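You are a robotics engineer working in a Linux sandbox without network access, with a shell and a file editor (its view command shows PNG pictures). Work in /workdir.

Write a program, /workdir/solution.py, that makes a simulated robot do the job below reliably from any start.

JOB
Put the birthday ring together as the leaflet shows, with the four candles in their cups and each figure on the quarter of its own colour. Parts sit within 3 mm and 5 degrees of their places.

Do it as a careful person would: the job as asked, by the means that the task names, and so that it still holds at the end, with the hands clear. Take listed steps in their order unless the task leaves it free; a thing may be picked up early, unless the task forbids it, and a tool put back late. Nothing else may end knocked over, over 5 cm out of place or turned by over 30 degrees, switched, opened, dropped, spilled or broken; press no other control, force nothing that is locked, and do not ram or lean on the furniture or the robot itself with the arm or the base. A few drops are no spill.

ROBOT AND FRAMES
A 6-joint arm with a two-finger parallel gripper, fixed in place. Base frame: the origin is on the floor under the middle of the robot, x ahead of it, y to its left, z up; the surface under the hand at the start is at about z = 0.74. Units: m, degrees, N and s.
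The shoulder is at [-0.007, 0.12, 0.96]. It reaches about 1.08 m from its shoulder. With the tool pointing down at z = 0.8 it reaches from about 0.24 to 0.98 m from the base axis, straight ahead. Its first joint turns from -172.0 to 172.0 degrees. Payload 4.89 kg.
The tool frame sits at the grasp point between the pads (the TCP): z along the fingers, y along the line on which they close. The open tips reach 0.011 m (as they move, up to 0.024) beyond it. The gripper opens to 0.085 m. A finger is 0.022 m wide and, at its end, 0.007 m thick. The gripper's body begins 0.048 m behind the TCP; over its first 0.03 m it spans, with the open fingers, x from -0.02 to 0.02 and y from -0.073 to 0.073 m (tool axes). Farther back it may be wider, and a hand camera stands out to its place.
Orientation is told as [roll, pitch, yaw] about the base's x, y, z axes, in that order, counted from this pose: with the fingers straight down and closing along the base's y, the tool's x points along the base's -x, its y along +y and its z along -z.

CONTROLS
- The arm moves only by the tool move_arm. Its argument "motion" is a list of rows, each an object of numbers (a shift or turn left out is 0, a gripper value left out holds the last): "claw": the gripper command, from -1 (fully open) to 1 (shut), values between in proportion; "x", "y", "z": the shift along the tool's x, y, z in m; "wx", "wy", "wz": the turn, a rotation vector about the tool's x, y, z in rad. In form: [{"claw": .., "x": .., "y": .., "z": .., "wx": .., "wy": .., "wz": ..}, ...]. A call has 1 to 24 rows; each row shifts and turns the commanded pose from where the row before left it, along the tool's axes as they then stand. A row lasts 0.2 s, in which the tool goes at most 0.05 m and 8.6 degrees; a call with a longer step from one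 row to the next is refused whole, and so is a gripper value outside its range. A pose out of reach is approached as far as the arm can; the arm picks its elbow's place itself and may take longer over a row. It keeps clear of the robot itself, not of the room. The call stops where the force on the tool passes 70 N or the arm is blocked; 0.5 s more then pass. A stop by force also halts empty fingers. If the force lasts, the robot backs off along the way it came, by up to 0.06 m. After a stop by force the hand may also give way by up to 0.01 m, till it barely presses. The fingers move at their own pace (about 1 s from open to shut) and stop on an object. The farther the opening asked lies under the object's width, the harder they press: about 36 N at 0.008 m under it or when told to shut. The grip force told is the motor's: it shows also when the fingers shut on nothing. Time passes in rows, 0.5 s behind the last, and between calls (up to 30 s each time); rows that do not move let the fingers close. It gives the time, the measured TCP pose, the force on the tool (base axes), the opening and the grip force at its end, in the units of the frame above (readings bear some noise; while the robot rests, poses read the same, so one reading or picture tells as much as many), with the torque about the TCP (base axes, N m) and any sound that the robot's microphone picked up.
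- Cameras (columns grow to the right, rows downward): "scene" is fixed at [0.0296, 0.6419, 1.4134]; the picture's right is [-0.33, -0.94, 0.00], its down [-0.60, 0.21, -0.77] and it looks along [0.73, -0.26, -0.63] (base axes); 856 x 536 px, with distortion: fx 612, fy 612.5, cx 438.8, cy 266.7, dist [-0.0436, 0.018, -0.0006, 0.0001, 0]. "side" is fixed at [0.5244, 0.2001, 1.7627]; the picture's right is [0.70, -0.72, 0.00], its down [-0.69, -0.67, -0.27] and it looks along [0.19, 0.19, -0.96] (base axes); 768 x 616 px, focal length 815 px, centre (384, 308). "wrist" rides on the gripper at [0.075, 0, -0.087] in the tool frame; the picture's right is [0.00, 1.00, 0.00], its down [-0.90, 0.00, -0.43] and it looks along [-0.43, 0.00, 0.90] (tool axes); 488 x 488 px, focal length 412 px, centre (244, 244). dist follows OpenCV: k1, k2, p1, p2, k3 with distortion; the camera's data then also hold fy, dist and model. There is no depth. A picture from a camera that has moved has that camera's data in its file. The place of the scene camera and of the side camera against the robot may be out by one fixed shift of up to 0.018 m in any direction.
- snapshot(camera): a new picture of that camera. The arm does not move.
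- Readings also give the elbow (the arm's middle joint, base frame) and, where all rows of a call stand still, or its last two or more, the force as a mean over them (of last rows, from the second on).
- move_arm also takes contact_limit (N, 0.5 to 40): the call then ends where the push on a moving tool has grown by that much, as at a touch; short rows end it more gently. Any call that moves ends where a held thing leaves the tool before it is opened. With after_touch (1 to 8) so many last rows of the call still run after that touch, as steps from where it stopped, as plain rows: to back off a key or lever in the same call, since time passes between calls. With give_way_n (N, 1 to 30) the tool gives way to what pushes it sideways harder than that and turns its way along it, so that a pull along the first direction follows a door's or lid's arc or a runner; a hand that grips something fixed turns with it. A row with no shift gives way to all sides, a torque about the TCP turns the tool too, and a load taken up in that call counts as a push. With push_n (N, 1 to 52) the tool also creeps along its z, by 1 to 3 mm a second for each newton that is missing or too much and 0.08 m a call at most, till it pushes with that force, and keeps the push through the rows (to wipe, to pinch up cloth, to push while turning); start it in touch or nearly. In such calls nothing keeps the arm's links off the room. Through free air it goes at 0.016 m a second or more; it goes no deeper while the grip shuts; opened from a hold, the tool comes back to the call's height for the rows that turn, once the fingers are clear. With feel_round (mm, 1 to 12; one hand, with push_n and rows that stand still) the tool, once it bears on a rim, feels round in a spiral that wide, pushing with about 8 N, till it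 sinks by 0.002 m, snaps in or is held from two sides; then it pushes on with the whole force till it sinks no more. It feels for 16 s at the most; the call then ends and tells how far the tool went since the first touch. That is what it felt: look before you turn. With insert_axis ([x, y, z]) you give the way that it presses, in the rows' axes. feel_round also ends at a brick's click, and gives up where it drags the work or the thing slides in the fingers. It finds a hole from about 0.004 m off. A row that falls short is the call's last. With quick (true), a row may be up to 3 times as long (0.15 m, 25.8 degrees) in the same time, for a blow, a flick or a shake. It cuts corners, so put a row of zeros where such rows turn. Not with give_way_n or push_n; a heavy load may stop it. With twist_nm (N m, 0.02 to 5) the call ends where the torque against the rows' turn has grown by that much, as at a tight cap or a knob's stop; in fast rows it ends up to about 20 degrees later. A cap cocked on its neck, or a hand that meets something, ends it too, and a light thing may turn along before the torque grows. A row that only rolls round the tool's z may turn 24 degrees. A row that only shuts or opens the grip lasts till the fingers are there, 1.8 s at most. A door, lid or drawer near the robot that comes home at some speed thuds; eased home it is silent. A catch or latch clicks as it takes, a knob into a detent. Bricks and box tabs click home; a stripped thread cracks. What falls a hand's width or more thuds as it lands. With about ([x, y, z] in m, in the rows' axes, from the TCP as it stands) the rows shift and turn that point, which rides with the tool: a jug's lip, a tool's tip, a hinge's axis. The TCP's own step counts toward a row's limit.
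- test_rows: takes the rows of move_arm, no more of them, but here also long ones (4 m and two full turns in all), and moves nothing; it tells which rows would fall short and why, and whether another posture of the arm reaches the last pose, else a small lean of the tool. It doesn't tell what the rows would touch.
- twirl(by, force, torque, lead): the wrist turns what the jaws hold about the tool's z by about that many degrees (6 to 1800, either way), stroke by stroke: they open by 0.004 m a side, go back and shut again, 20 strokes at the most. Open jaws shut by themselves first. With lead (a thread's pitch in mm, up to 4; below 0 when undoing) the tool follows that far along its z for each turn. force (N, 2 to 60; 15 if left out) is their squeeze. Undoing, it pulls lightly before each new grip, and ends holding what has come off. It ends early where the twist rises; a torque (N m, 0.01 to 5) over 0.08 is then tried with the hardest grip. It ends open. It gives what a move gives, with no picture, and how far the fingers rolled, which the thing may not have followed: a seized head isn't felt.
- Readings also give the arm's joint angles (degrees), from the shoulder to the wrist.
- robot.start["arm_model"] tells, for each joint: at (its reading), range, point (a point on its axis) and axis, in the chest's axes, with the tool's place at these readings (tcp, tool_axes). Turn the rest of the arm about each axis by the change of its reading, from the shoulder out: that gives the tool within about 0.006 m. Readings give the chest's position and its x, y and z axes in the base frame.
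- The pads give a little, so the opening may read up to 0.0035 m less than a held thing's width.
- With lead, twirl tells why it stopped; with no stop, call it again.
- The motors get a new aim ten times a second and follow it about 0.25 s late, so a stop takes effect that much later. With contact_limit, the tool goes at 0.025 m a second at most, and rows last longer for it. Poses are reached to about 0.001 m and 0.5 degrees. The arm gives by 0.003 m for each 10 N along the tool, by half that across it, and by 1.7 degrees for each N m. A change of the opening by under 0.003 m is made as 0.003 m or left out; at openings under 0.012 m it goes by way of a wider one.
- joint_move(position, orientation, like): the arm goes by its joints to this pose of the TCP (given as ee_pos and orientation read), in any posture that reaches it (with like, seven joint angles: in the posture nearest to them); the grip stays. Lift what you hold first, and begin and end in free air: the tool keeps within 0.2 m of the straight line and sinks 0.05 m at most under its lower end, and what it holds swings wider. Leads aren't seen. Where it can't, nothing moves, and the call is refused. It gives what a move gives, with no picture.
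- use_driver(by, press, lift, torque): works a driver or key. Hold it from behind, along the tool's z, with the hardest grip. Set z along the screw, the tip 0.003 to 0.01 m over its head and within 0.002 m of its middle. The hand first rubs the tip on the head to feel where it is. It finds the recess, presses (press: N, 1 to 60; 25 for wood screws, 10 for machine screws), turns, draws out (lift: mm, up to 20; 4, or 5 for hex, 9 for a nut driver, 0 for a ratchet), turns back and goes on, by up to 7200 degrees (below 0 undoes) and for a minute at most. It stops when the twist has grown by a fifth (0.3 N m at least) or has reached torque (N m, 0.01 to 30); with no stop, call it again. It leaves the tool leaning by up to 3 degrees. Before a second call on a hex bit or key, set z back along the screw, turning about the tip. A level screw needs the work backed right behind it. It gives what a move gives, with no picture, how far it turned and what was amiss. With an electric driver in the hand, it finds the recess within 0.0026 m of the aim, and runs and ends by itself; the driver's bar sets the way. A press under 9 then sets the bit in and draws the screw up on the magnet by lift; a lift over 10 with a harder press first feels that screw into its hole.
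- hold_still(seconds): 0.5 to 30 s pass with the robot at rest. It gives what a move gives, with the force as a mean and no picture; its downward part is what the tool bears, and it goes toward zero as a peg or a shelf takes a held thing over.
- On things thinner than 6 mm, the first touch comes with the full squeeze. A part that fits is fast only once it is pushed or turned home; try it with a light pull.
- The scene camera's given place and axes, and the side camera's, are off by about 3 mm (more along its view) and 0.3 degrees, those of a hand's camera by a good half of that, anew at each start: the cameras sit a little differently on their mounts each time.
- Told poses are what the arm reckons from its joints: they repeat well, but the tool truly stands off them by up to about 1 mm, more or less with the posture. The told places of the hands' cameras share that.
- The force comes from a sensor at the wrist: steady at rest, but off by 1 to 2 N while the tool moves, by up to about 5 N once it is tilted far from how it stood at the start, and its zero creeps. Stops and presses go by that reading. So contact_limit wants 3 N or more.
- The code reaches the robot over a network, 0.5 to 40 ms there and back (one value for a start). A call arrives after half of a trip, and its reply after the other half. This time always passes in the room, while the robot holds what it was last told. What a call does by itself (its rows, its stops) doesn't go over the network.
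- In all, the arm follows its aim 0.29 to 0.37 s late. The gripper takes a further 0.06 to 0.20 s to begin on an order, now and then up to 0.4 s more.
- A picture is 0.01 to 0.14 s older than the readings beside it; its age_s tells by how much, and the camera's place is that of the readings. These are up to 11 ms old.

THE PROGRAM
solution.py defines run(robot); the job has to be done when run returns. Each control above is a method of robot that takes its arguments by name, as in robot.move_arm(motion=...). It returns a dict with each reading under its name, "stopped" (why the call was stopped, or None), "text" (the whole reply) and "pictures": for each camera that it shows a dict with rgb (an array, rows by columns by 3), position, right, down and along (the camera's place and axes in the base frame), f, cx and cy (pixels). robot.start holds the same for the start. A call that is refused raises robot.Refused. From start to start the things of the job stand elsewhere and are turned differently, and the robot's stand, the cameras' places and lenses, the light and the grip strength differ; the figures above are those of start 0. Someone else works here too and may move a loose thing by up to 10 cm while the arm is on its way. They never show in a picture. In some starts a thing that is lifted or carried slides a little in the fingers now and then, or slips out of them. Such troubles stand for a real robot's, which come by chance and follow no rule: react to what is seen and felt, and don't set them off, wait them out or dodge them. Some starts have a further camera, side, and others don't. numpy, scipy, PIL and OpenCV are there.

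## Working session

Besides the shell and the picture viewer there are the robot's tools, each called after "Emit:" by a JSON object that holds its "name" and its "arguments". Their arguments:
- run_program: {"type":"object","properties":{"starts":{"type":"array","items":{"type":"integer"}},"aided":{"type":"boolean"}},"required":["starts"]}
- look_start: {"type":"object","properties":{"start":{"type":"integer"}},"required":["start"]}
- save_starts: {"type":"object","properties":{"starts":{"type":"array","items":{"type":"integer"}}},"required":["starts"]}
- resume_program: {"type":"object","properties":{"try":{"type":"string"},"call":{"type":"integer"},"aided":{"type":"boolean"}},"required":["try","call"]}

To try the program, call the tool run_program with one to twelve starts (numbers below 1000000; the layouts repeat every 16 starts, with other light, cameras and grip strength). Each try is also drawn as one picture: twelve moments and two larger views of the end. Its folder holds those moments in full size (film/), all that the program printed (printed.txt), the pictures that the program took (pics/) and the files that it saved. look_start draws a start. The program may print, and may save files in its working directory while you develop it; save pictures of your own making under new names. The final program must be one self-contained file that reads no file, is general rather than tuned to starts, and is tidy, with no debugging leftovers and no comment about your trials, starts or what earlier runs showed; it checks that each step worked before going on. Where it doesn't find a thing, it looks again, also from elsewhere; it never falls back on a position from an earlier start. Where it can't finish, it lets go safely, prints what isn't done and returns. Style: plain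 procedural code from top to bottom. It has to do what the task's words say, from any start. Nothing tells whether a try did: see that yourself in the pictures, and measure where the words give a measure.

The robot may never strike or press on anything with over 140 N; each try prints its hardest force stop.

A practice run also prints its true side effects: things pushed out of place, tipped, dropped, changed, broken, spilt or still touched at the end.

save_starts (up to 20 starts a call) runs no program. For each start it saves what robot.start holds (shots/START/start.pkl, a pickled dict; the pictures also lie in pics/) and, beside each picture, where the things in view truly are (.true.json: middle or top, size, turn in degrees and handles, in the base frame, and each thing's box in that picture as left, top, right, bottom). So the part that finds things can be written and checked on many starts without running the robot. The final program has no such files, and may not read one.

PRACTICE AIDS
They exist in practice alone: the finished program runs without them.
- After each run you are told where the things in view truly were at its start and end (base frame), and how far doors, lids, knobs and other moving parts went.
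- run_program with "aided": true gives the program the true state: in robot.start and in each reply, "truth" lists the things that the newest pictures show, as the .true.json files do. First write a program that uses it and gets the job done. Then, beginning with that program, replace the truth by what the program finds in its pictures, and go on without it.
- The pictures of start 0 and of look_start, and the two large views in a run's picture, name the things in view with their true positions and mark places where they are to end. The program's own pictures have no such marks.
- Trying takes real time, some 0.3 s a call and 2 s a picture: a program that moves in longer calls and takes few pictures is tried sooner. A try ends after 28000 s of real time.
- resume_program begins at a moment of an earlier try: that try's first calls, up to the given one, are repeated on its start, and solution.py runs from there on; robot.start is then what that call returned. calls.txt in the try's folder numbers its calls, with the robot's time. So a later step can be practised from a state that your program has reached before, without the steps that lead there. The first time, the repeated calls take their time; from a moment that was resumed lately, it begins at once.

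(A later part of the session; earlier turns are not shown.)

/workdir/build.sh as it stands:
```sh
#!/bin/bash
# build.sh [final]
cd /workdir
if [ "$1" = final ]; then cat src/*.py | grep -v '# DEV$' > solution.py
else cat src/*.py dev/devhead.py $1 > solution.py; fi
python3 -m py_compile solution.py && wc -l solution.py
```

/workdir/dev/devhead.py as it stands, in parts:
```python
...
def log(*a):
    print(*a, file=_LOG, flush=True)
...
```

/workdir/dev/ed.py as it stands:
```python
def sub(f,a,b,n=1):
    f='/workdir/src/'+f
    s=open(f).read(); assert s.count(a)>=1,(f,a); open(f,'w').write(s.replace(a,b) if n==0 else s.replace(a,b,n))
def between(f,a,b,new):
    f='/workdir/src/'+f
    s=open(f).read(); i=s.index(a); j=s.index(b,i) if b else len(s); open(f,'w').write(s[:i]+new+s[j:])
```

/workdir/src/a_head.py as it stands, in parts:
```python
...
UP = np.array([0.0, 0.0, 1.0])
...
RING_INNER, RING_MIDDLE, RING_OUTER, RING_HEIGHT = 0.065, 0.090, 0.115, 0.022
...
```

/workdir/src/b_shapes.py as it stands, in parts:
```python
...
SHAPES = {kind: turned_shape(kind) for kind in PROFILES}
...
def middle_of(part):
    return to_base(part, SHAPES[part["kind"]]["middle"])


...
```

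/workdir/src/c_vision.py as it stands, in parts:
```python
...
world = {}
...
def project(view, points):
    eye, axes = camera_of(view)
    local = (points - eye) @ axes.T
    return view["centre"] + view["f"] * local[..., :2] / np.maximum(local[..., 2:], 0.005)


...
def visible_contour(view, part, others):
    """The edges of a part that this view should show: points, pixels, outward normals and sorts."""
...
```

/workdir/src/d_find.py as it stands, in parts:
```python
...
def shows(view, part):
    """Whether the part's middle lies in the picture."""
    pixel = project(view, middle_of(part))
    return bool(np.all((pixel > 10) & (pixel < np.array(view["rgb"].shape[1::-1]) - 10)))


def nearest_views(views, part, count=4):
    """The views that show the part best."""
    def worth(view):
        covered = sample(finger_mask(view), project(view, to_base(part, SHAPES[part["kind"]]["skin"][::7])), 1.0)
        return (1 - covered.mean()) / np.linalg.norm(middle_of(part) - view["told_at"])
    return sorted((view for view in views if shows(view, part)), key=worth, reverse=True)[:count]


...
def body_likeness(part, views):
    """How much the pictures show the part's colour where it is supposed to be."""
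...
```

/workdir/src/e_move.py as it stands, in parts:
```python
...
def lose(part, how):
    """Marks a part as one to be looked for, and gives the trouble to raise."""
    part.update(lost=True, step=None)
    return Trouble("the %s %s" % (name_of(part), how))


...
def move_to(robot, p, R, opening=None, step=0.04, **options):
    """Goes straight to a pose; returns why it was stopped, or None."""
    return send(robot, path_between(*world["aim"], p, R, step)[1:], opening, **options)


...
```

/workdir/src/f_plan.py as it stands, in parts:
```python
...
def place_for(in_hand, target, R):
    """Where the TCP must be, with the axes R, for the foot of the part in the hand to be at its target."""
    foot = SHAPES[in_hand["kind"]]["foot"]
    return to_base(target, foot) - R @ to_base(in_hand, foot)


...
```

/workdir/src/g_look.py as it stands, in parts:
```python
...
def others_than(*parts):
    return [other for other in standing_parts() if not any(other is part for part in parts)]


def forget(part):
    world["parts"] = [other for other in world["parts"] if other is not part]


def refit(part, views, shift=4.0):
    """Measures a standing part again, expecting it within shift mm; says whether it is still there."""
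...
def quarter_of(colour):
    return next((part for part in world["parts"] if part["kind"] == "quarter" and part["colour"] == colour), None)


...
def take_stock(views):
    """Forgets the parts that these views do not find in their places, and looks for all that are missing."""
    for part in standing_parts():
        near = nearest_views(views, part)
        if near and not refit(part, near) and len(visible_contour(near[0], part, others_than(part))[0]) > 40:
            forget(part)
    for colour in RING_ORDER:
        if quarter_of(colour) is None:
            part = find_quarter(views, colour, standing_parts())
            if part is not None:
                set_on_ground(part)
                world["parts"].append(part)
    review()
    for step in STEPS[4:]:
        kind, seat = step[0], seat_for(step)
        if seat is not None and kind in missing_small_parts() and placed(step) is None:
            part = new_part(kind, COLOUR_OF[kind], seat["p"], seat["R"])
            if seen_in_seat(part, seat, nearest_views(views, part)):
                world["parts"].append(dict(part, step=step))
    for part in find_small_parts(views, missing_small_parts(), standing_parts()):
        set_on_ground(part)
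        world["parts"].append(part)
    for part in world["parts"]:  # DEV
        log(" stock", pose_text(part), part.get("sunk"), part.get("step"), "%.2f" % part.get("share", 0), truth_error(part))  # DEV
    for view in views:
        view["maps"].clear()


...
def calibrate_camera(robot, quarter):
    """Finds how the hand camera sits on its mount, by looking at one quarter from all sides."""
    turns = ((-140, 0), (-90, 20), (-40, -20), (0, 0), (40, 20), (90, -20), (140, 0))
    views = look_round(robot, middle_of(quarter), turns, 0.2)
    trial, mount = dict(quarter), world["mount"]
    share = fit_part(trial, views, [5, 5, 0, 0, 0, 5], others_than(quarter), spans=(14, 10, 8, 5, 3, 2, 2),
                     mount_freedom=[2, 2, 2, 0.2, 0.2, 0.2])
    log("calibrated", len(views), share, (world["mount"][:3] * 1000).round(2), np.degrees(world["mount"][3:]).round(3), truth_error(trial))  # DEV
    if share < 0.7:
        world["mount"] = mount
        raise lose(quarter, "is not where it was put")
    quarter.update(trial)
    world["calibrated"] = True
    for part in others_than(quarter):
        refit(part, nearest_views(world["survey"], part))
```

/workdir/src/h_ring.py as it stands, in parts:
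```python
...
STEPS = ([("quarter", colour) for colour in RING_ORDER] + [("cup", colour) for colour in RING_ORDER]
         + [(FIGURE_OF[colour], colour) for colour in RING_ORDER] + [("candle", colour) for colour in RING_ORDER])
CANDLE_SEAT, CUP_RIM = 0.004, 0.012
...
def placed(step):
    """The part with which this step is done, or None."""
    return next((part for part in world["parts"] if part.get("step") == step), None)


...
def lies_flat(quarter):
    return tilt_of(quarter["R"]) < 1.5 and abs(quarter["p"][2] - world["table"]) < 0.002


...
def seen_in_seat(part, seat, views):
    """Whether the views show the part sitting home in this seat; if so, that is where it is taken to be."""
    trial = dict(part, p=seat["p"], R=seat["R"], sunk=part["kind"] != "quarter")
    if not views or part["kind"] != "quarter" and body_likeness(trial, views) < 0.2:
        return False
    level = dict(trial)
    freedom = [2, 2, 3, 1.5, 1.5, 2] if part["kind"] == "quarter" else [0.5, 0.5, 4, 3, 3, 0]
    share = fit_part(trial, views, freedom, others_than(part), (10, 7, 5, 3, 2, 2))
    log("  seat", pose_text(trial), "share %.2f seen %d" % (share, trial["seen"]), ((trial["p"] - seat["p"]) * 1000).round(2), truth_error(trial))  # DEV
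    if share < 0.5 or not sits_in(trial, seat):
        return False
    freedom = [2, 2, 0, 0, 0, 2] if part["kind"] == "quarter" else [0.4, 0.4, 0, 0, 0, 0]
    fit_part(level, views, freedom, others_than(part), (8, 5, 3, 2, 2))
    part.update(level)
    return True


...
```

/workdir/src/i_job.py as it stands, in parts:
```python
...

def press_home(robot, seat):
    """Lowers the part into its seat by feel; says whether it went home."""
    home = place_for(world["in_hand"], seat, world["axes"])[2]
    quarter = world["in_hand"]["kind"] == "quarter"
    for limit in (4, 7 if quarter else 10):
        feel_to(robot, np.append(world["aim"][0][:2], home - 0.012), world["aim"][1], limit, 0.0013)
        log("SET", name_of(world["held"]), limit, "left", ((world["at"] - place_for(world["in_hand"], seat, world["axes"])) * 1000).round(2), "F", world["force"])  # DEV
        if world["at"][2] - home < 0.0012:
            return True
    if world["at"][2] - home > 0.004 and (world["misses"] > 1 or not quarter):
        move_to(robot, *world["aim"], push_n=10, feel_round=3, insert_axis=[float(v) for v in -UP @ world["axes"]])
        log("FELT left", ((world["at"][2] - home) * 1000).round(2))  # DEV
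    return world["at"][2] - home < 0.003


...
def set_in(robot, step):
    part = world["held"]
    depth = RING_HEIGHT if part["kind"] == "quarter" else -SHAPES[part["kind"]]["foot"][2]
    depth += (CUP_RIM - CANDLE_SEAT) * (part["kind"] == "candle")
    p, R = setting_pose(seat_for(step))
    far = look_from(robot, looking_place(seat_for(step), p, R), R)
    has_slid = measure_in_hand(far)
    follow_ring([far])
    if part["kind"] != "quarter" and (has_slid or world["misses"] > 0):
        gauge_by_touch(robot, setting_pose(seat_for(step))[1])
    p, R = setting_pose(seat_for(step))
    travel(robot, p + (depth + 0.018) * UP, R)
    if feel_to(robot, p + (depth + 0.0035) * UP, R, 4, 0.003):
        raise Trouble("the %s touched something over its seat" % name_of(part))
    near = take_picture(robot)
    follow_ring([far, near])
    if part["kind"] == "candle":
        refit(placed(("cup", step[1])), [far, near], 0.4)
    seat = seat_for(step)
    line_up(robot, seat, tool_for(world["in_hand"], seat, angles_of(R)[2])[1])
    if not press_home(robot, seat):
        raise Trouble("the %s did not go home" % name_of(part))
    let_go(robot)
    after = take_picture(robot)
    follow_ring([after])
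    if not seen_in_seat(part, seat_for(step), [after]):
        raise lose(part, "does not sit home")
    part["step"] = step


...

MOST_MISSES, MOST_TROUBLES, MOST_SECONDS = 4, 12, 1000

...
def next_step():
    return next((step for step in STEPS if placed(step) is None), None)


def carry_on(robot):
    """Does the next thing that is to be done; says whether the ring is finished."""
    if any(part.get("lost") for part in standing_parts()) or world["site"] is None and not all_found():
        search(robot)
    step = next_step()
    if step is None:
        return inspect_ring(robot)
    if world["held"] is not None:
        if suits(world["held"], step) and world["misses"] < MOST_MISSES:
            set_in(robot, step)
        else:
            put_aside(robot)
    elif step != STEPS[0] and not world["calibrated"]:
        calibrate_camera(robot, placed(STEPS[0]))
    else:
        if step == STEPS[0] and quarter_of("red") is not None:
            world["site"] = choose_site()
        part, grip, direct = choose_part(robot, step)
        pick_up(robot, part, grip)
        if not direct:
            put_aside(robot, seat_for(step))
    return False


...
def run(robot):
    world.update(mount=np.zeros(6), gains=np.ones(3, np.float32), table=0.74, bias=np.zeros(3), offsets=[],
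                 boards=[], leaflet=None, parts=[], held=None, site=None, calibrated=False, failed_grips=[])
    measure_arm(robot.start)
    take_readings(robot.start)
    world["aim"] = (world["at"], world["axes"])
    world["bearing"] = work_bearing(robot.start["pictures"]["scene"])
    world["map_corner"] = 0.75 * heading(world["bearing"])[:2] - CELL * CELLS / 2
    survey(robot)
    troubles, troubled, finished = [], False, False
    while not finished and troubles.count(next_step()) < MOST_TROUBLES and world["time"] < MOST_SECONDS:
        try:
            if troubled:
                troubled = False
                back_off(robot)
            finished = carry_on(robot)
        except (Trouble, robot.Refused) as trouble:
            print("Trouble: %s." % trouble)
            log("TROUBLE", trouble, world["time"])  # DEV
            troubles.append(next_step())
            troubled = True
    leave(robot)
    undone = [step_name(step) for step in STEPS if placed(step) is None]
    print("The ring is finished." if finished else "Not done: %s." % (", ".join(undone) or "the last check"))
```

```bash
cd /workdir && python3 - <<'E'
exec(open('/workdir/dev/ed.py').read())
sub('h_ring.py','''    if not views or part["kind"] != "quarter" and body_likeness(trial, views) < 0.2:
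        return False
''','''    if not views:
        return False
''')
sub('g_look.py','''        if near and not refit(part, near) and len(visible_contour(near[0], part, others_than(part))[0]) > 40:
            forget(part)
''','''        if near and len(visible_contour(near[0], part, others_than(part))[0]) > 40:
            if not (refit(part, near, 1.0) or refit(part, near)):
                forget(part)
''')
sub('d_find.py','''    """Whether the part's middle lies in the picture."""
    pixel = project(view, middle_of(part))
    return bool(np.all((pixel > 10) & (pixel < np.array(view["rgb"].shape[1::-1]) - 10)))''','''    """Whether the part's middle lies in the picture, and near enough to be measured."""
    pixel = project(view, middle_of(part))
    inside = np.all((pixel > 10) & (pixel < np.array(view["rgb"].shape[1::-1]) - 10))
    return bool(inside) and np.linalg.norm(middle_of(part) - view["told_at"]) < 0.55''')
sub('g_look.py','''        raise lose(quarter, "is not where it was put")
    quarter.update(trial)
    world["calibrated"] = True
    for part in others_than(quarter):
        refit(part, nearest_views(world["survey"], part))
''','''        raise lose(quarter, "is not where it was")
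    quarter.update(trial)
    world["calibrations"] += 1
    for part in others_than(quarter):
        refit(part, nearest_views(world["survey"], part))
''')
sub('i_job.py','''    elif step != STEPS[0] and not world["calibrated"]:
        calibrate_camera(robot, placed(STEPS[0]))
    else:
        if step == STEPS[0] and quarter_of("red") is not None:
''','''    elif red is not None and lies_flat(red) and world["calibrations"] < 1 + (step != STEPS[0]):
        calibrate_camera(robot, red)
    else:
        if red is not None and step == STEPS[0]:
''')
sub('i_job.py','''    step = next_step()
    if step is None:''','''    step, red = next_step(), quarter_of("red")
    if step is None:''')
sub('i_job.py','calibrated=False','calibrations=0')
sub('i_job.py','''def press_home(robot, seat):
    """Lowers the part into its seat by feel; says whether it went home."""
    home = place_for(world["in_hand"], seat, world["axes"])[2]
''','''def depth_of(part):
    """How far a part goes down from its first touch till it is home."""
    if part["kind"] == "quarter":
        return RING_HEIGHT
    return (CUP_RIM - CANDLE_SEAT) * (part["kind"] == "candle") - SHAPES[part["kind"]]["foot"][2]


def press_home(robot, seat):
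    """Lowers the part into its seat by feel; says whether it went home."""
    home = place_for(world["in_hand"], seat, world["axes"])[2]
''')
sub('i_job.py','''        move_to(robot, *world["aim"], push_n=10, feel_round=3, insert_axis=[float(v) for v in -UP @ world["axes"]])
''','''        begun = world["at"][2] - home < depth_of(world["held"]) - 0.002
        move_to(robot, *world["aim"], push_n=10, feel_round=1.5 if begun else 3,
                insert_axis=[float(v) for v in -UP @ world["axes"]])
''')
sub('i_job.py','''    depth = RING_HEIGHT if part["kind"] == "quarter" else -SHAPES[part["kind"]]["foot"][2]
    depth += (CUP_RIM - CANDLE_SEAT) * (part["kind"] == "candle")
''','''    depth = depth_of(part)
''')
sub('i_job.py','4, 12, 1000','4, 12, 1200')
E
./build.sh
```

```text
1926 solution.py
```

Emit:
{"name": "run_program", "arguments": {"starts": [1,2,7,8,10,12,14,15,25,100], "aided": true}}

```text
start 1: the program ran to its end; ended at 728 s after 396 calls; force stops 0; side effects: none; picture: runs/015_start1/film.png
truly, at the start (base frame, m): ring quarter middle [0.8, 0.466, 0.751], turned -60.0 degrees; candle cup middle [0.567, 0.477, 0.758], turned -44.0 degrees; birthday candle middle [0.816, 0.219, 0.794], turned -44.0 degrees; wooden toadstool middle [0.875, 0.168, 0.773], turned -44.0 degrees; ring quarter middle [0.536, 0.628, 0.77], turned -44.0 degrees; candle cup middle [0.612, 0.523, 0.758], turned -44.0 degrees; birthday candle middle [0.86, 0.265, 0.794], turned -44.0 degrees; wooden beehive middle [0.446, 0.601, 0.771], turned -44.0 degrees; ring quarter middle [1.001, 0.228, 0.77], turned -44.0 degrees; candle cup middle [0.657, 0.569, 0.758], turned -44.0 degrees; birthday candle middle [0.904, 0.312, 0.794], turned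 -44.0 degrees; wooden spruce middle [0.94, 0.106, 0.782], turned -44.0 degrees; ring quarter middle [0.599, 0.693, 0.77], turned -44.0 degrees; candle cup middle [0.701, 0.614, 0.758], turned -44.0 degrees; birthday candle middle [0.948, 0.358, 0.794], turned -44.0 degrees; wooden egg middle [0.507, 0.542, 0.772], turned -44.0 degrees
truly, at the end (base frame, m): ring quarter middle [0.689, 0.335, 0.751], turned -61.0 degrees; candle cup middle [0.63, 0.206, 0.761], turned 7.0 degrees; birthday candle middle [0.708, 0.306, 0.801], turned -52.0 degrees; wooden toadstool middle [0.675, 0.366, 0.776], turned 173.0 degrees; ring quarter middle [0.579, 0.366, 0.751], turned 29.0 degrees; candle cup middle [0.529, 0.285, 0.761], turned -82.0 degrees; birthday candle middle [0.607, 0.386, 0.801], turned -140.0 degrees; wooden beehive middle [0.548, 0.352, 0.774], turned -142.0 degrees; ring quarter middle [0.548, 0.256, 0.751], turned 119.0 degrees; candle cup middle [0.607, 0.385, 0.761], turned -173.0 degrees; birthday candle middle [0.529, 0.284, 0.801], turned -52.0 degrees; wooden spruce middle [0.563, 0.225, 0.785], turned 8.0 degrees; ring quarter middle [0.659, 0.225, 0.751], turned -151.0 degrees; candle cup middle [0.708, 0.306, 0.761], turned -83.0 degrees; birthday candle middle [0.631, 0.206, 0.801], turned 37.0 degrees; wooden egg middle [0.69, 0.24, 0.776], turned 52.0 degrees
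The ring is finished.

start 2: the program ran to its end; ended at 819 s after 453 calls; force stops 0; side effects: none; picture: runs/015_start2/film.png
truly, at the start (base frame, m): ring quarter middle [0.609, 0.462, 0.751], turned -67.0 degrees; candle cup middle [0.39, 0.443, 0.758], turned -45.0 degrees; birthday candle middle [0.639, 0.187, 0.794], turned -45.0 degrees; wooden toadstool middle [0.697, 0.134, 0.773], turned -45.0 degrees; ring quarter middle [0.361, 0.594, 0.77], turned -45.0 degrees; candle cup middle [0.436, 0.488, 0.758], turned -45.0 degrees; birthday candle middle [0.685, 0.232, 0.794], turned -45.0 degrees; wooden beehive middle [0.271, 0.568, 0.771], turned -45.0 degrees; ring quarter middle [0.825, 0.19, 0.77], turned -45.0 degrees; candle cup middle [0.481, 0.533, 0.758], turned -45.0 degrees; birthday candle middle [0.73, 0.277, 0.794], turned -45.0 degrees; wooden spruce middle [0.571, 0.132, 0.777], turned -89.0 degrees; ring quarter middle [0.425, 0.658, 0.77], turned -45.0 degrees; candle cup middle [0.526, 0.578, 0.758], turned -45.0 degrees; birthday candle middle [0.776, 0.321, 0.794], turned -45.0 degrees; wooden egg middle [0.331, 0.508, 0.772], turned -45.0 degrees
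truly, at the end (base frame, m): ring quarter middle [0.64, 0.413, 0.751], turned -67.0 degrees; candle cup middle [0.565, 0.292, 0.761], turned 0.0 degrees; birthday candle middle [0.656, 0.383, 0.801], turned 120.0 degrees; wooden toadstool middle [0.629, 0.446, 0.776], turned 165.0 degrees; ring quarter middle [0.534, 0.457, 0.751], turned 22.0 degrees; candle cup middle [0.474, 0.382, 0.761], turned -91.0 degrees; birthday candle middle [0.565, 0.473, 0.801], turned -150.0 degrees; wooden beehive middle [0.501, 0.447, 0.774], turned -150.0 degrees; ring quarter middle [0.49, 0.352, 0.751], turned 113.0 degrees; candle cup middle [0.565, 0.473, 0.761], turned 180.0 degrees; birthday candle middle [0.474, 0.382, 0.801], turned -61.0 degrees; wooden spruce middle [0.501, 0.319, 0.785], turned -59.0 degrees; ring quarter middle [0.596, 0.308, 0.751], turned -158.0 degrees; candle cup middle [0.656, 0.383, 0.761], turned 90.0 degrees; birthday candle middle [0.565, 0.291, 0.801], turned 29.0 degrees; wooden egg middle [0.629, 0.318, 0.776], turned 30.0 degrees
Trouble: the cup is not where it was.
The ring is finished.

start 7: the program ran to its end; ended at 751 s after 414 calls; force stops 0; side effects: none; picture: runs/015_start7/film.png
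truly, at the start (base frame, m): ring quarter middle [0.815, 0.497, 0.751], turned -52.0 degrees; candle cup middle [0.532, 0.513, 0.758], turned -45.0 degrees; birthday candle middle [0.797, 0.248, 0.794], turned -43.0 degrees; wooden toadstool middle [0.857, 0.198, 0.773], turned -43.0 degrees; ring quarter middle [0.502, 0.665, 0.77], turned -45.0 degrees; candle cup middle [0.577, 0.559, 0.758], turned -45.0 degrees; birthday candle middle [0.841, 0.295, 0.794], turned -43.0 degrees; wooden beehive middle [0.412, 0.639, 0.771], turned -45.0 degrees; ring quarter middle [0.983, 0.258, 0.77], turned -43.0 degrees; candle cup middle [0.622, 0.604, 0.758], turned -45.0 degrees; birthday candle middle [0.885, 0.341, 0.794], turned -43.0 degrees; wooden spruce middle [0.922, 0.136, 0.782], turned -43.0 degrees; ring quarter middle [0.566, 0.729, 0.77], turned -45.0 degrees; candle cup middle [0.668, 0.649, 0.758], turned -45.0 degrees; birthday candle middle [0.929, 0.388, 0.794], turned -43.0 degrees; wooden egg middle [0.472, 0.578, 0.772], turned -45.0 degrees
truly, at the end (base frame, m): ring quarter middle [0.645, 0.368, 0.751], turned -52.0 degrees; candle cup middle [0.605, 0.233, 0.761], turned 16.0 degrees; birthday candle middle [0.669, 0.343, 0.801], turned -43.0 degrees; wooden toadstool middle [0.626, 0.397, 0.776], turned -177.0 degrees; ring quarter middle [0.531, 0.382, 0.751], turned 38.0 degrees; candle cup middle [0.494, 0.295, 0.761], turned -66.0 degrees; birthday candle middle [0.557, 0.406, 0.801], turned -135.0 degrees; wooden beehive middle [0.502, 0.363, 0.774], turned -134.0 degrees; ring quarter middle [0.517, 0.269, 0.751], turned 128.0 degrees; candle cup middle [0.557, 0.406, 0.761], turned -165.0 degrees; birthday candle middle [0.493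, 0.295, 0.801], turned -44.0 degrees; wooden spruce middle [0.537, 0.24, 0.785], turned 2.0 degrees; ring quarter middle [0.631, 0.256, 0.751], turned -142.0 degrees; candle cup middle [0.668, 0.343, 0.761], turned -74.0 degrees; birthday candle middle [0.605, 0.233, 0.801], turned 32.0 degrees; wooden egg middle [0.66, 0.274, 0.776], turned 71.0 degrees
Trouble: the yellow quarter is not where it was.
The ring is finished.

start 8: the program ran to its end; ended at 732 s after 395 calls; force stops 0; side effects: none; picture: runs/015_start8/film.png
truly, at the start (base frame, m): ring quarter middle [0.739, 0.412, 0.751], turned -42.0 degrees; candle cup middle [0.461, 0.443, 0.758], turned -45.0 degrees; birthday candle middle [0.727, 0.179, 0.794], turned -43.0 degrees; wooden toadstool middle [0.651, 0.028, 0.755], turned 86.0 degrees; ring quarter middle [0.432, 0.594, 0.77], turned -45.0 degrees; candle cup middle [0.506, 0.488, 0.758], turned -45.0 degrees; birthday candle middle [0.77, 0.226, 0.794], turned -43.0 degrees; wooden beehive middle [0.342, 0.568, 0.771], turned -45.0 degrees; ring quarter middle [0.912, 0.191, 0.77], turned -43.0 degrees; candle cup middle [0.552, 0.533, 0.758], turned -45.0 degrees; birthday candle middle [0.813, 0.273, 0.794], turned -43.0 degrees; wooden spruce middle [0.853, 0.068, 0.782], turned -43.0 degrees; ring quarter middle [0.495, 0.658, 0.77], turned -45.0 degrees; candle cup middle [0.597, 0.578, 0.758], turned -45.0 degrees; birthday candle middle [0.857, 0.32, 0.794], turned -43.0 degrees; wooden egg middle [0.402, 0.508, 0.772], turned -45.0 degrees
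truly, at the end (base frame, m): ring quarter middle [0.629, 0.362, 0.751], turned -42.0 degrees; candle cup middle [0.616, 0.221, 0.761], turned 26.0 degrees; birthday candle middle [0.657, 0.341, 0.801], turned -31.0 degrees; wooden toadstool middle [0.605, 0.387, 0.776], turned -98.0 degrees; ring quarter middle [0.515, 0.356, 0.751], turned 49.0 degrees; candle cup middle [0.495, 0.262, 0.761], turned -64.0 degrees; birthday candle middle [0.535, 0.383, 0.801], turned -122.0 degrees; wooden beehive middle [0.49, 0.331, 0.774], turned -124.0 degrees; ring quarter middle [0.523, 0.241, 0.751], turned 139.0 degrees; candle cup middle [0.536, 0.383, 0.761], turned -154.0 degrees; birthday candle middle [0.495, 0.261, 0.801], turned -32.0 degrees; wooden spruce middle [0.547, 0.217, 0.785], turned 28.0 degrees; ring quarter middle [0.637, 0.248, 0.751], turned -131.0 degrees; candle cup middle [0.656, 0.341, 0.761], turned -64.0 degrees; birthday candle middle [0.616, 0.221, 0.801], turned 59.0 degrees; wooden egg middle [0.662, 0.272, 0.776], turned 71.0 degrees
The ring is finished.

start 10: the program ran to its end; ended at 794 s after 440 calls; force stops 0; side effects: none; picture: runs/015_start10/film.png
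truly, at the start (base frame, m): ring quarter middle [0.643, 0.532, 0.751], turned -62.0 degrees; candle cup middle [0.39, 0.514, 0.758], turned -45.0 degrees; birthday candle middle [0.641, 0.266, 0.794], turned -43.0 degrees; wooden toadstool middle [0.701, 0.216, 0.773], turned -43.0 degrees; ring quarter middle [0.361, 0.665, 0.77], turned -45.0 degrees; candle cup middle [0.435, 0.559, 0.758], turned -45.0 degrees; birthday candle middle [0.685, 0.313, 0.794], turned -43.0 degrees; wooden beehive middle [0.271, 0.639, 0.771], turned -45.0 degrees; ring quarter middle [0.827, 0.277, 0.77], turned -43.0 degrees; candle cup middle [0.481, 0.604, 0.758], turned -45.0 degrees; birthday candle middle [0.728, 0.36, 0.794], turned -43.0 degrees; wooden spruce middle [0.767, 0.154, 0.782], turned -43.0 degrees; ring quarter middle [0.424, 0.729, 0.77], turned -45.0 degrees; candle cup middle [0.526, 0.649, 0.758], turned -45.0 degrees; birthday candle middle [0.772, 0.407, 0.794], turned -43.0 degrees; wooden egg middle [0.331, 0.579, 0.772], turned -45.0 degrees
truly, at the end (base frame, m): ring quarter middle [0.622, 0.433, 0.751], turned -82.0 degrees; candle cup middle [0.52, 0.333, 0.761], turned -28.0 degrees; birthday candle middle [0.52, 0.333, 0.801], turned 18.0 degrees; wooden toadstool middle [0.62, 0.467, 0.776], turned -27.0 degrees; ring quarter middle [0.53, 0.501, 0.751], turned 9.0 degrees; candle cup middle [0.455, 0.443, 0.761], turned -102.0 degrees; birthday candle middle [0.455, 0.443, 0.801], turned -87.0 degrees; wooden beehive middle [0.496, 0.499, 0.774], turned -163.0 degrees; ring quarter middle [0.462, 0.409, 0.751], turned 98.0 degrees; candle cup middle [0.564, 0.509, 0.761], turned 166.0 degrees; birthday candle middle [0.564, 0.509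, 0.801], turned -177.0 degrees; wooden spruce middle [0.464, 0.374, 0.785], turned -26.0 degrees; ring quarter middle [0.554, 0.341, 0.751], turned -172.0 degrees; candle cup middle [0.63, 0.399, 0.761], turned 89.0 degrees; birthday candle middle [0.63, 0.4, 0.801], turned 93.0 degrees; wooden egg middle [0.589, 0.343, 0.776], turned 16.0 degrees
Trouble: the red quarter slipped out of the fingers.
Trouble: the blue quarter slipped out of the fingers.
The ring is finished.

start 12: the program ran to its end; ended at 777 s after 412 calls; force stops 0; side effects: none; picture: runs/015_start12/film.png
truly, at the start (base frame, m): ring quarter middle [0.777, 0.42, 0.751], turned -30.0 degrees; candle cup middle [0.567, 0.407, 0.758], turned -45.0 degrees; birthday candle middle [0.832, 0.143, 0.794], turned -45.0 degrees; wooden toadstool middle [0.751, -0.018, 0.755], turned -17.0 degrees; ring quarter middle [0.538, 0.559, 0.77], turned -45.0 degrees; candle cup middle [0.612, 0.452, 0.758], turned -45.0 degrees; birthday candle middle [0.877, 0.188, 0.794], turned -45.0 degrees; wooden beehive middle [0.448, 0.532, 0.771], turned -45.0 degrees; ring quarter middle [1.017, 0.147, 0.77], turned -45.0 degrees; candle cup middle [0.658, 0.498, 0.758], turned -45.0 degrees; birthday candle middle [0.922, 0.233, 0.794], turned -45.0 degrees; wooden spruce middle [0.953, 0.027, 0.782], turned -45.0 degrees; ring quarter middle [0.601, 0.623, 0.77], turned -45.0 degrees; candle cup middle [0.703, 0.543, 0.758], turned -45.0 degrees; birthday candle middle [0.967, 0.279, 0.794], turned -45.0 degrees; wooden egg middle [0.508, 0.472, 0.772], turned -45.0 degrees
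truly, at the end (base frame, m): ring quarter middle [0.668, 0.289, 0.751], turned -31.0 degrees; candle cup middle [0.699, 0.274, 0.761], turned 141.0 degrees; birthday candle middle [0.554, 0.167, 0.801], turned -24.0 degrees; wooden toadstool middle [0.64, 0.31, 0.776], turned -132.0 degrees; ring quarter middle [0.557, 0.262, 0.751], turned 59.0 degrees; candle cup middle [0.572, 0.293, 0.761], turned -128.0 degrees; birthday candle middle [0.572, 0.293, 0.801], turned -114.0 degrees; wooden beehive middle [0.536, 0.234, 0.774], turned -99.0 degrees; ring quarter middle [0.584, 0.15, 0.751], turned 149.0 degrees; candle cup middle [0.554, 0.166, 0.761], turned -38.0 degrees; birthday candle middle [0.68, 0.146, 0.801], turned 65.0 degrees; wooden spruce middle [0.612, 0.13, 0.785], turned 36.0 degrees; ring quarter middle [0.695, 0.177, 0.751], turned -121.0 degrees; candle cup middle [0.68, 0.146, 0.761], turned 35.0 degrees; birthday candle middle [0.699, 0.273, 0.801], turned 156.0 degrees; wooden egg middle [0.715, 0.206, 0.776], turned 81.0 degrees
Trouble: the blue quarter did not go home.
The ring is finished.

start 14: the program ran to its end; ended at 737 s after 401 calls; force stops 0; side effects: none; picture: runs/015_start14/film.png
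truly, at the start (base frame, m): ring quarter middle [0.783, 0.48, 0.751], turned -71.0 degrees; candle cup middle [0.523, 0.517, 0.758], turned -43.0 degrees; birthday candle middle [0.794, 0.256, 0.794], turned -44.0 degrees; wooden toadstool middle [0.706, 0.098, 0.755], turned 141.0 degrees; ring quarter middle [0.489, 0.668, 0.77], turned -43.0 degrees; candle cup middle [0.567, 0.564, 0.758], turned -43.0 degrees; birthday candle middle [0.838, 0.302, 0.794], turned -44.0 degrees; wooden beehive middle [0.4, 0.639, 0.771], turned -43.0 degrees; ring quarter middle [0.979, 0.265, 0.77], turned -44.0 degrees; candle cup middle [0.611, 0.611, 0.758], turned -43.0 degrees; birthday candle middle [0.882, 0.348, 0.794], turned -44.0 degrees; wooden spruce middle [0.918, 0.143, 0.782], turned -44.0 degrees; ring quarter middle [0.551, 0.734, 0.77], turned -43.0 degrees; candle cup middle [0.655, 0.657, 0.758], turned -43.0 degrees; birthday candle middle [0.927, 0.395, 0.794], turned -44.0 degrees; wooden egg middle [0.462, 0.58, 0.772], turned -43.0 degrees
truly, at the end (base frame, m): ring quarter middle [0.673, 0.349, 0.751], turned -72.0 degrees; candle cup middle [0.589, 0.234, 0.761], turned -3.0 degrees; birthday candle middle [0.686, 0.317, 0.801], turned 117.0 degrees; wooden toadstool middle [0.665, 0.383, 0.776], turned 123.0 degrees; ring quarter middle [0.571, 0.401, 0.751], turned 18.0 degrees; candle cup middle [0.604, 0.414, 0.761], turned 177.0 degrees; birthday candle middle [0.603, 0.414, 0.801], turned -153.0 degrees; wooden beehive middle [0.538, 0.394, 0.774], turned -153.0 degrees; ring quarter middle [0.519, 0.3, 0.751], turned 108.0 degrees; candle cup middle [0.686, 0.317, 0.761], turned 95.0 degrees; birthday candle middle [0.506, 0.332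, 0.801], turned -64.0 degrees; wooden spruce middle [0.527, 0.266, 0.785], turned -19.0 degrees; ring quarter middle [0.621, 0.248, 0.751], turned -162.0 degrees; candle cup middle [0.506, 0.332, 0.761], turned -93.0 degrees; birthday candle middle [0.589, 0.235, 0.801], turned 11.0 degrees; wooden egg middle [0.654, 0.256, 0.776], turned 42.0 degrees
The ring is finished.

start 15: the program ran to its end; ended at 687 s after 397 calls; force stops 0; side effects: none; picture: runs/015_start15/film.png
truly, at the start (base frame, m): ring quarter middle [0.713, 0.456, 0.751], turned -32.0 degrees; candle cup middle [0.427, 0.477, 0.758], turned -43.0 degrees; birthday candle middle [0.686, 0.223, 0.794], turned -47.0 degrees; wooden toadstool middle [0.742, 0.169, 0.773], turned -47.0 degrees; ring quarter middle [0.393, 0.628, 0.77], turned -43.0 degrees; candle cup middle [0.471, 0.524, 0.758], turned -43.0 degrees; birthday candle middle [0.733, 0.267, 0.794], turned -47.0 degrees; wooden beehive middle [0.304, 0.598, 0.771], turned -43.0 degrees; ring quarter middle [0.872, 0.221, 0.77], turned -47.0 degrees; candle cup middle [0.515, 0.57, 0.758], turned -43.0 degrees; birthday candle middle [0.78, 0.31, 0.794], turned -47.0 degrees; wooden spruce middle [0.803, 0.103, 0.782], turned -47.0 degrees; ring quarter middle [0.454, 0.693, 0.77], turned -43.0 degrees; candle cup middle [0.558, 0.617, 0.758], turned -43.0 degrees; birthday candle middle [0.827, 0.354, 0.794], turned -47.0 degrees; wooden egg middle [0.366, 0.54, 0.772], turned -43.0 degrees
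truly, at the end (base frame, m): ring quarter middle [0.604, 0.426, 0.751], turned -32.0 degrees; candle cup middle [0.614, 0.285, 0.761], turned 38.0 degrees; birthday candle middle [0.634, 0.41, 0.801], turned -26.0 degrees; wooden toadstool middle [0.576, 0.446, 0.776], turned -161.0 degrees; ring quarter middle [0.492, 0.401, 0.751], turned 58.0 degrees; candle cup middle [0.488, 0.304, 0.761], turned -52.0 degrees; birthday candle middle [0.508, 0.431, 0.801], turned -116.0 degrees; wooden beehive middle [0.472, 0.373, 0.774], turned -112.0 degrees; ring quarter middle [0.519, 0.289, 0.751], turned 148.0 degrees; candle cup middle [0.508, 0.431, 0.761], turned -143.0 degrees; birthday candle middle [0.488, 0.304, 0.801], turned -26.0 degrees; wooden spruce middle [0.547, 0.268, 0.785], turned 33.0 degrees; ring quarter middle [0.63, 0.316, 0.751], turned -122.0 degrees; candle cup middle [0.634, 0.41, 0.761], turned -52.0 degrees; birthday candle middle [0.615, 0.285, 0.801], turned 49.0 degrees; wooden egg middle [0.65, 0.344, 0.776], turned 68.0 degrees
The ring is finished.

start 25: the program ran to its end; ended at 669 s after 410 calls; force stops 0; side effects: none; picture: runs/015_start25/film.png
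truly, at the start (base frame, m): ring quarter middle [0.772, 0.427, 0.751], turned -56.0 degrees; candle cup middle [0.532, 0.443, 0.758], turned -45.0 degrees; birthday candle middle [0.796, 0.178, 0.794], turned -45.0 degrees; wooden toadstool middle [0.854, 0.126, 0.773], turned -45.0 degrees; ring quarter middle [0.502, 0.594, 0.77], turned -45.0 degrees; candle cup middle [0.577, 0.488, 0.758], turned -45.0 degrees; birthday candle middle [0.841, 0.223, 0.794], turned -45.0 degrees; wooden beehive middle [0.412, 0.568, 0.771], turned -45.0 degrees; ring quarter middle [0.982, 0.183, 0.77], turned -45.0 degrees; candle cup middle [0.622, 0.533, 0.758], turned -45.0 degrees; birthday candle middle [0.887, 0.269, 0.794], turned -45.0 degrees; wooden spruce middle [0.918, 0.062, 0.782], turned -45.0 degrees; ring quarter middle [0.566, 0.658, 0.77], turned -45.0 degrees; candle cup middle [0.708, 0.619, 0.753], turned -39.0 degrees; birthday candle middle [0.932, 0.314, 0.794], turned -45.0 degrees; wooden egg middle [0.472, 0.508, 0.772], turned -45.0 degrees
truly, at the end (base frame, m): ring quarter middle [0.663, 0.296, 0.751], turned -55.0 degrees; candle cup middle [0.509, 0.23, 0.761], turned -78.0 degrees; birthday candle middle [0.796, 0.178, 0.794], turned -45.0 degrees; wooden toadstool middle [0.854, 0.126, 0.773], turned -45.0 degrees; ring quarter middle [0.551, 0.316, 0.751], turned 35.0 degrees; candle cup middle [0.577, 0.338, 0.761], turned -167.0 degrees; birthday candle middle [0.841, 0.223, 0.794], turned -45.0 degrees; wooden beehive middle [0.412, 0.568, 0.771], turned -45.0 degrees; ring quarter middle [0.531, 0.204, 0.751], turned 125.0 degrees; candle cup middle [0.685, 0.269, 0.761], turned -77.0 degrees; birthday candle middle [0.887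, 0.269, 0.794], turned -45.0 degrees; wooden spruce middle [0.918, 0.062, 0.782], turned -45.0 degrees; ring quarter middle [0.643, 0.184, 0.751], turned -145.0 degrees; candle cup middle [0.317, 0.436, 0.753], turned -29.0 degrees; birthday candle middle [0.932, 0.314, 0.794], turned -45.0 degrees; wooden egg middle [0.472, 0.508, 0.772], turned -45.0 degrees
Trouble: there was no part in sight for the cup on the blue quarter.
Trouble: row 1 steps farther than a row can; nothing moved.
Trouble: row 1 steps farther than a row can; nothing moved.
Trouble: row 1 steps farther than a row can; nothing moved.
Trouble: row 1 steps farther than a row can; nothing moved.
Trouble: row 1 steps farther than a row can; nothing moved.
Trouble: row 1 steps farther than a row can; nothing moved.
Trouble: row 1 steps farther than a row can; nothing moved.
Trouble: row 1 steps farther than a row can; nothing moved.
Trouble: row 1 steps farther than a row can; nothing moved.
Trouble: row 1 steps farther than a row can; nothing moved.
Trouble: row 1 steps farther than a row can; nothing moved.
Not done: the cup on the blue quarter, the toadstool on the red quarter, the beehive on the yellow quarter, the spruce on the green quarter, the egg on the blue quarter, the candle on the red quarter, the candle on the yellow quarter, the candle on the green quarter, the candle on the blue quarter.

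start 100: the program ran to its end; ended at 731 s after 396 calls; force stops 0; side effects: none; picture: runs/015_start100/film.png
truly, at the start (base frame, m): ring quarter middle [0.7, 0.46, 0.751], turned -76.0 degrees; candle cup middle [0.457, 0.439, 0.758], turned -44.0 degrees; birthday candle middle [0.725, 0.178, 0.794], turned -45.0 degrees; wooden toadstool middle [0.659, 0.006, 0.755], turned -50.0 degrees; ring quarter middle [0.426, 0.591, 0.77], turned -44.0 degrees; candle cup middle [0.502, 0.485, 0.758], turned -44.0 degrees; birthday candle middle [0.771, 0.223, 0.794], turned -45.0 degrees; wooden beehive middle [0.336, 0.563, 0.771], turned -44.0 degrees; ring quarter middle [0.911, 0.183, 0.77], turned -45.0 degrees; candle cup middle [0.547, 0.531, 0.758], turned -44.0 degrees; birthday candle middle [0.816, 0.269, 0.794], turned -45.0 degrees; wooden spruce middle [0.847, 0.062, 0.782], turned -45.0 degrees; ring quarter middle [0.489, 0.655, 0.77], turned -44.0 degrees; candle cup middle [0.591, 0.577, 0.758], turned -44.0 degrees; birthday candle middle [0.861, 0.314, 0.794], turned -45.0 degrees; wooden egg middle [0.397, 0.504, 0.772], turned -44.0 degrees
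truly, at the end (base frame, m): ring quarter middle [0.632, 0.291, 0.751], turned -77.0 degrees; candle cup middle [0.539, 0.181, 0.761], turned -8.0 degrees; birthday candle middle [0.642, 0.258, 0.801], turned 111.0 degrees; wooden toadstool middle [0.626, 0.325, 0.776], turned 114.0 degrees; ring quarter middle [0.534, 0.35, 0.751], turned 13.0 degrees; candle cup middle [0.463, 0.285, 0.761], turned -99.0 degrees; birthday candle middle [0.568, 0.361, 0.801], turned -160.0 degrees; wooden beehive middle [0.5, 0.345, 0.774], turned -159.0 degrees; ring quarter middle [0.474, 0.252, 0.751], turned 103.0 degrees; candle cup middle [0.567, 0.361, 0.761], turned 171.0 degrees; birthday candle middle [0.463, 0.285, 0.801], turned -69.0 degrees; wooden spruce middle [0.479, 0.218, 0.785], turned -8.0 degrees; ring quarter middle [0.571, 0.193, 0.751], turned -166.0 degrees; candle cup middle [0.642, 0.258, 0.761], turned 81.0 degrees; birthday candle middle [0.538, 0.182, 0.801], turned 21.0 degrees; wooden egg middle [0.606, 0.198, 0.776], turned 37.0 degrees
The ring is finished.
```

```bash
cd /workdir && mkdir -p keep && cp -r src keep/src_015
cat > dev/tr.sh <<'E'
#!/bin/bash
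# tr.sh dir pattern before after : compact log round a pattern
grep -v -E "^ stock|^    \[|^  line" runs/$1/log.txt | awk -v M="$5" '!/^  move/ || M' | tr '\n' '~' | sed -E 's/( picture [0-9]+~)+( picture [0-9]+~)/\2/g' | tr '~' '\n' | grep -m${6:-1} -B$3 -A$4 -E "$2" | cut -c1-${W:-210}
E
chmod +x dev/tr.sh; for s in 2 7 12; do echo == $s; dev/tr.sh 015_start$s TROUBLE 9 12; done
```

```text
== 2
 picture 51
  ring share 0.90 seen 227 [[0.0, 0.0], [0.0, 0.0], [0.0, 0.0]]
SET blue quarter 4 left [ 0.16 -0.09 20.23] F [ 0.5 -0.4 -0.4]
SET blue quarter 7 left [ 0.04 -0.25 -0.32] F [ 0.9 -0.2  1.3]
 picture 52
  ring share 1.00 seen 115 [[0.5, -0.4], [0.8, 0.3], [0.0, 0.6]]
  seat blue quarter p [0.5665 0.3818 0.7398] tilt 0.3 yaw -157.72 share 1.00 seen 292 [ 0.17  0.13 -0.19] TRUE err [ 1.  -0.8 -0.6] tilt 0 yaw -158.0
 picture 54
  examined cup p [0.7047 0.8324 0.7602] tilt 128.1 yaw 30.00 0.33 TRUE err [178.  254.    2.9] tilt 0 yaw -45.0
TROUBLE the cup is not where it was 278.5
 picture 76
  refit red quarter p [0.5659 0.3814 0.74  ] tilt 0.0 yaw -67.47 share 0.98 seen 985 moved [-0.02  0.14  0.  ] TRUE err [ 0.3 -0.7  0. ] tilt 0 yaw -67.0
  refit yellow quarter p [0.5651 0.3813 0.74  ] tilt 0.0 yaw 22.40 share 0.99 seen 868 moved [-0.96 -0.17  0.  ] TRUE err [ 0.5 -1.3  0. ] tilt 0 yaw 23.0
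  refit green quarter p [0.566 0.381 0.74 ] tilt 0.0 yaw 112.13 share 0.98 seen 580 moved [-0.18 -0.21 -0.  ] TRUE err [ 0.4 -0.3 -0. ] tilt 0 yaw 112.0
  refit blue quarter p [0.5661 0.3815 0.74  ] tilt 0.0 yaw -157.77 share 0.99 seen 709 moved [-0.35 -0.16 -0.  ] TRUE err [ 0.5 -1.  -0. ] tilt 0 yaw -158.0
  refit toadstool p [0.6975 0.133  0.759 ] tilt 0.0 yaw 78.70 share 0.90 seen 364 moved [0.26 0.16 0.  ] TRUE err [ 0.5 -1.   0.3] tilt 0 yaw -45.0
  refit beehive p [0.2719 0.5678 0.759 ] tilt 0.0 yaw 1.97 share 0.80 seen 583 moved [ 0.09 -0.14  0.  ] TRUE err [ 0.9 -0.2 -0.4] tilt 0 yaw -45.0
  refit cup p [0.4816 0.5328 0.759 ] tilt 0.0 yaw 9.49 share 0.94 seen 407 moved [ 0.18 -0.1   0.  ] TRUE err [ 0.6 -0.2 -0. ] tilt 0 yaw -45.0
  refit cup p [0.5268 0.578  0.759 ] tilt 0.0 yaw -21.22 share 1.00 seen 516 moved [-0.03 -0.28  0.  ] TRUE err [ 0.8 -0.  -0. ] tilt 0 yaw -45.0
  refit cup p [0.4361 0.4873 0.759 ] tilt 0.0 yaw -78.99 share 0.96 seen 461 moved [0.15 0.04 0.  ] TRUE err [ 0.1 -0.7 -0. ] tilt 0 yaw -45.0
  refit spruce p [0.5716 0.1314 0.7539] tilt 0.5 yaw -155.90 share 0.89 seen 376 moved [ 0.12  0.17 -0.56] TRUE err [ 0.4 -0.7  0.5] tilt 0 yaw -89.0
  refit egg p [0.3318 0.5071 0.759 ] tilt 0.0 yaw 178.47 share 0.94 seen 260 moved [0.15 0.06 0.  ] TRUE err [ 0.8 -0.9  0.6] tilt 0 yaw -45.0
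== 7
  refit spruce p [0.9197 0.1364 0.759 ] tilt 0.0 yaw -127.17 share 0.97 seen 622 moved [-0.11 -0.22 -0.  ] TRUE err [-2.3  0.4  0.6] tilt 0 yaw -43.0
  refit egg p [0.4705 0.5785 0.759 ] tilt 0.0 yaw 99.94 share 0.93 seen 594 moved [ 0.1   0.04 -0.  ] TRUE err [-1.5  0.5  0.6] tilt 0 yaw -45.0
  refit candle p [0.8393 0.2949 0.759 ] tilt 0.0 yaw 91.47 share 0.99 seen 479 moved [ 0.05 -0.21  0.  ] TRUE err [-1.7 -0.1  0. ] tilt 0 yaw -43.0
  refit candle p [0.7956 0.2485 0.759 ] tilt 0.0 yaw -0.55 share 0.92 seen 674 moved [ 0.28 -0.07  0.  ] TRUE err [-1.4  0.5  0. ] tilt 0 yaw -43.0
  refit candle p [0.8832 0.3411 0.759 ] tilt 0.0 yaw 35.09 share 0.97 seen 516 moved [ 0.07 -0.23  0.  ] TRUE err [-1.8  0.1  0. ] tilt 0 yaw -43.0
  refit candle p [0.9269 0.3874 0.759 ] tilt 0.0 yaw -36.88 share 0.89 seen 385 moved [-0.01 -0.37  0.  ] TRUE err [-2.1 -0.6  0. ] tilt 0 yaw -43.0
STEP ('quarter', 'yellow') yellow quarter p [0.4434 0.6082 0.759 ] tilt 0.0 yaw -45.17 cost 0.00 (0, 0, 90) True seat [0.5806 0.3184 0.74  ] time 154.1 12
 picture 38
  refit yellow quarter p [0.4446 0.6066 0.759 ] tilt 0.0 yaw -46.54 share 0.06 seen 299 moved [ 2.64 -3.17  0.  ] TRUE err [ 1. -3. -0.] tilt 0 yaw -45.0
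TROUBLE the yellow quarter is not where it was 164.3
 picture 42
  refit blue quarter p [0.5072 0.6718 0.759 ] tilt 0.0 yaw -45.13 share 0.95 seen 1217 moved [ 0.26  0.24 -0.  ] TRUE err [-1.7 -0.4 -0. ] tilt 0 yaw -45.0
  refit beehive p [0.4103 0.6391 0.759 ] tilt 0.0 yaw -90.32 share 0.81 seen 851 moved [-0.21  0.15  0.  ] TRUE err [-1.7  0.1 -0.4] tilt 0 yaw -45.0
  refit cup p [0.5299 0.5134 0.759 ] tilt 0.0 yaw -16.23 share 1.00 seen 380 moved [ 0.04 -0.14  0.  ] TRUE err [-2.1  0.4 -0. ] tilt 0 yaw -45.0
  refit cup p [0.6661 0.6492 0.759 ] tilt 0.0 yaw 30.91 share 0.95 seen 250 moved [ 0.41 -0.07 -0.  ] TRUE err [-1.9  0.2 -0.1] tilt 0 yaw -45.0
  refit cup p [0.5754 0.5587 0.759 ] tilt 0.0 yaw 15.02 share 0.96 seen 527 moved [ 0.13 -0.22 -0.  ] TRUE err [-1.6 -0.3 -0. ] tilt 0 yaw -45.0
  refit cup p [0.6207 0.604  0.759 ] tilt 0.0 yaw 25.89 share 0.92 seen 547 moved [ 0.1  -0.28 -0.  ] TRUE err [-1.3  0.  -0.1] tilt 0 yaw -45.0
  refit egg p [0.4704 0.5787 0.759 ] tilt 0.0 yaw 122.40 share 0.93 seen 546 moved [-0.11  0.21  0.  ] TRUE err [-1.6  0.7  0.6] tilt 0 yaw -45.0
STEP ('quarter', 'yellow') yellow quarter p [0.4738 0.5926 0.759 ] tilt 0.0 yaw -46.56 cost 0.64 (0, 0, 106) True seat [0.5806 0.3184 0.74  ] time 185.3 13
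 picture 43
  refit yellow quarter p [0.4736 0.5926 0.759 ] tilt 0.0 yaw -46.57 share 0.98 seen 305 moved [-0.15 -0.01 -0.  ] TRUE err [-1.9 -0.  -0. ] tilt 0 yaw -46.0
 picture 44
== 12
  refit blue quarter p [0.5444 0.5654 0.759 ] tilt 0.0 yaw -45.29 share 0.86 seen 507 moved [-0.03 -0.01 -0.  ] TRUE err [ 0.6 -1.  -0. ] tilt 0 yaw -45.0
  gripped [  0.05 -25.86  25.18] 0.0517
 picture 50
  in hand blue quarter kept 0.93 seen 144 [  0.09 -25.75  25.27] [-0.   -0.02 -0.04] TRUE err [ 0.9 -0.1 -0.5] tilt 0 yaw -121.0 | free 0.97 [ -0.04 -25.72  25.5 ] [-0.01 -0.2  -0.15] apart 0.8 
  ring share 0.96 seen 141 [[0.1, -0.1], [0.1, -0.2], [0.3, -0.2]]
 picture 51
  ring share 0.80 seen 167 [[0.0, 0.0], [0.0, 0.0], [0.0, 0.0]]
SET blue quarter 4 left [-0.12  0.38 19.3 ] F [ 0.   0.  -0.5]
SET blue quarter 7 left [ 0.23 -0.2  14.07] F [0.4 0.5 0.3]
TROUBLE the blue quarter did not go home 258.7
 picture 52
  in hand blue quarter kept 0.39 seen 140 [ -0.   -26.07  25.27] [-0.    0.01  0.55] TRUE err [-0.4 -0.7 -0.7] tilt 4 yaw -122.0 | free 0.97 [  0.58 -25.68  24.97] [ 0.33  4.34 -0.09] apart 6.7 SLID
  ring share 0.91 seen 115 [[-0.5, -0.6], [-0.4, -1.1], [0.1, -0.9]]
 picture 53
  ring share 0.75 seen 142 [[-0.0, -0.0], [-0.0, -0.0], [-0.0, -0.0]]
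SET blue quarter 4 left [-0.01 -0.18 19.61] F [-0.4  0.4 -1.1]
SET blue quarter 7 left [ 0.4  -0.14 -0.13] F [-0.7  0.4  0.7]
 picture 54
  ring share 0.66 seen 144 [[0.5, 1.6], [0.7, 1.0], [1.3, 1.2]]
  seat blue quarter p [0.6264 0.2183 0.7392] tilt 0.2 yaw -121.15 share 0.99 seen 282 [-0.56 -1.31 -0.77] TRUE err [ 0.3 -0.3 -0.8] tilt 0 yaw -121.0
STEP ('cup', 'red') cup p [0.5676 0.4074 0.759 ] tilt 0.0 yaw 141.49 cost 0.01 (30, 0, 0) True seat [0.6989 0.273  0.762 ] time 282.0 14
 picture 55
```

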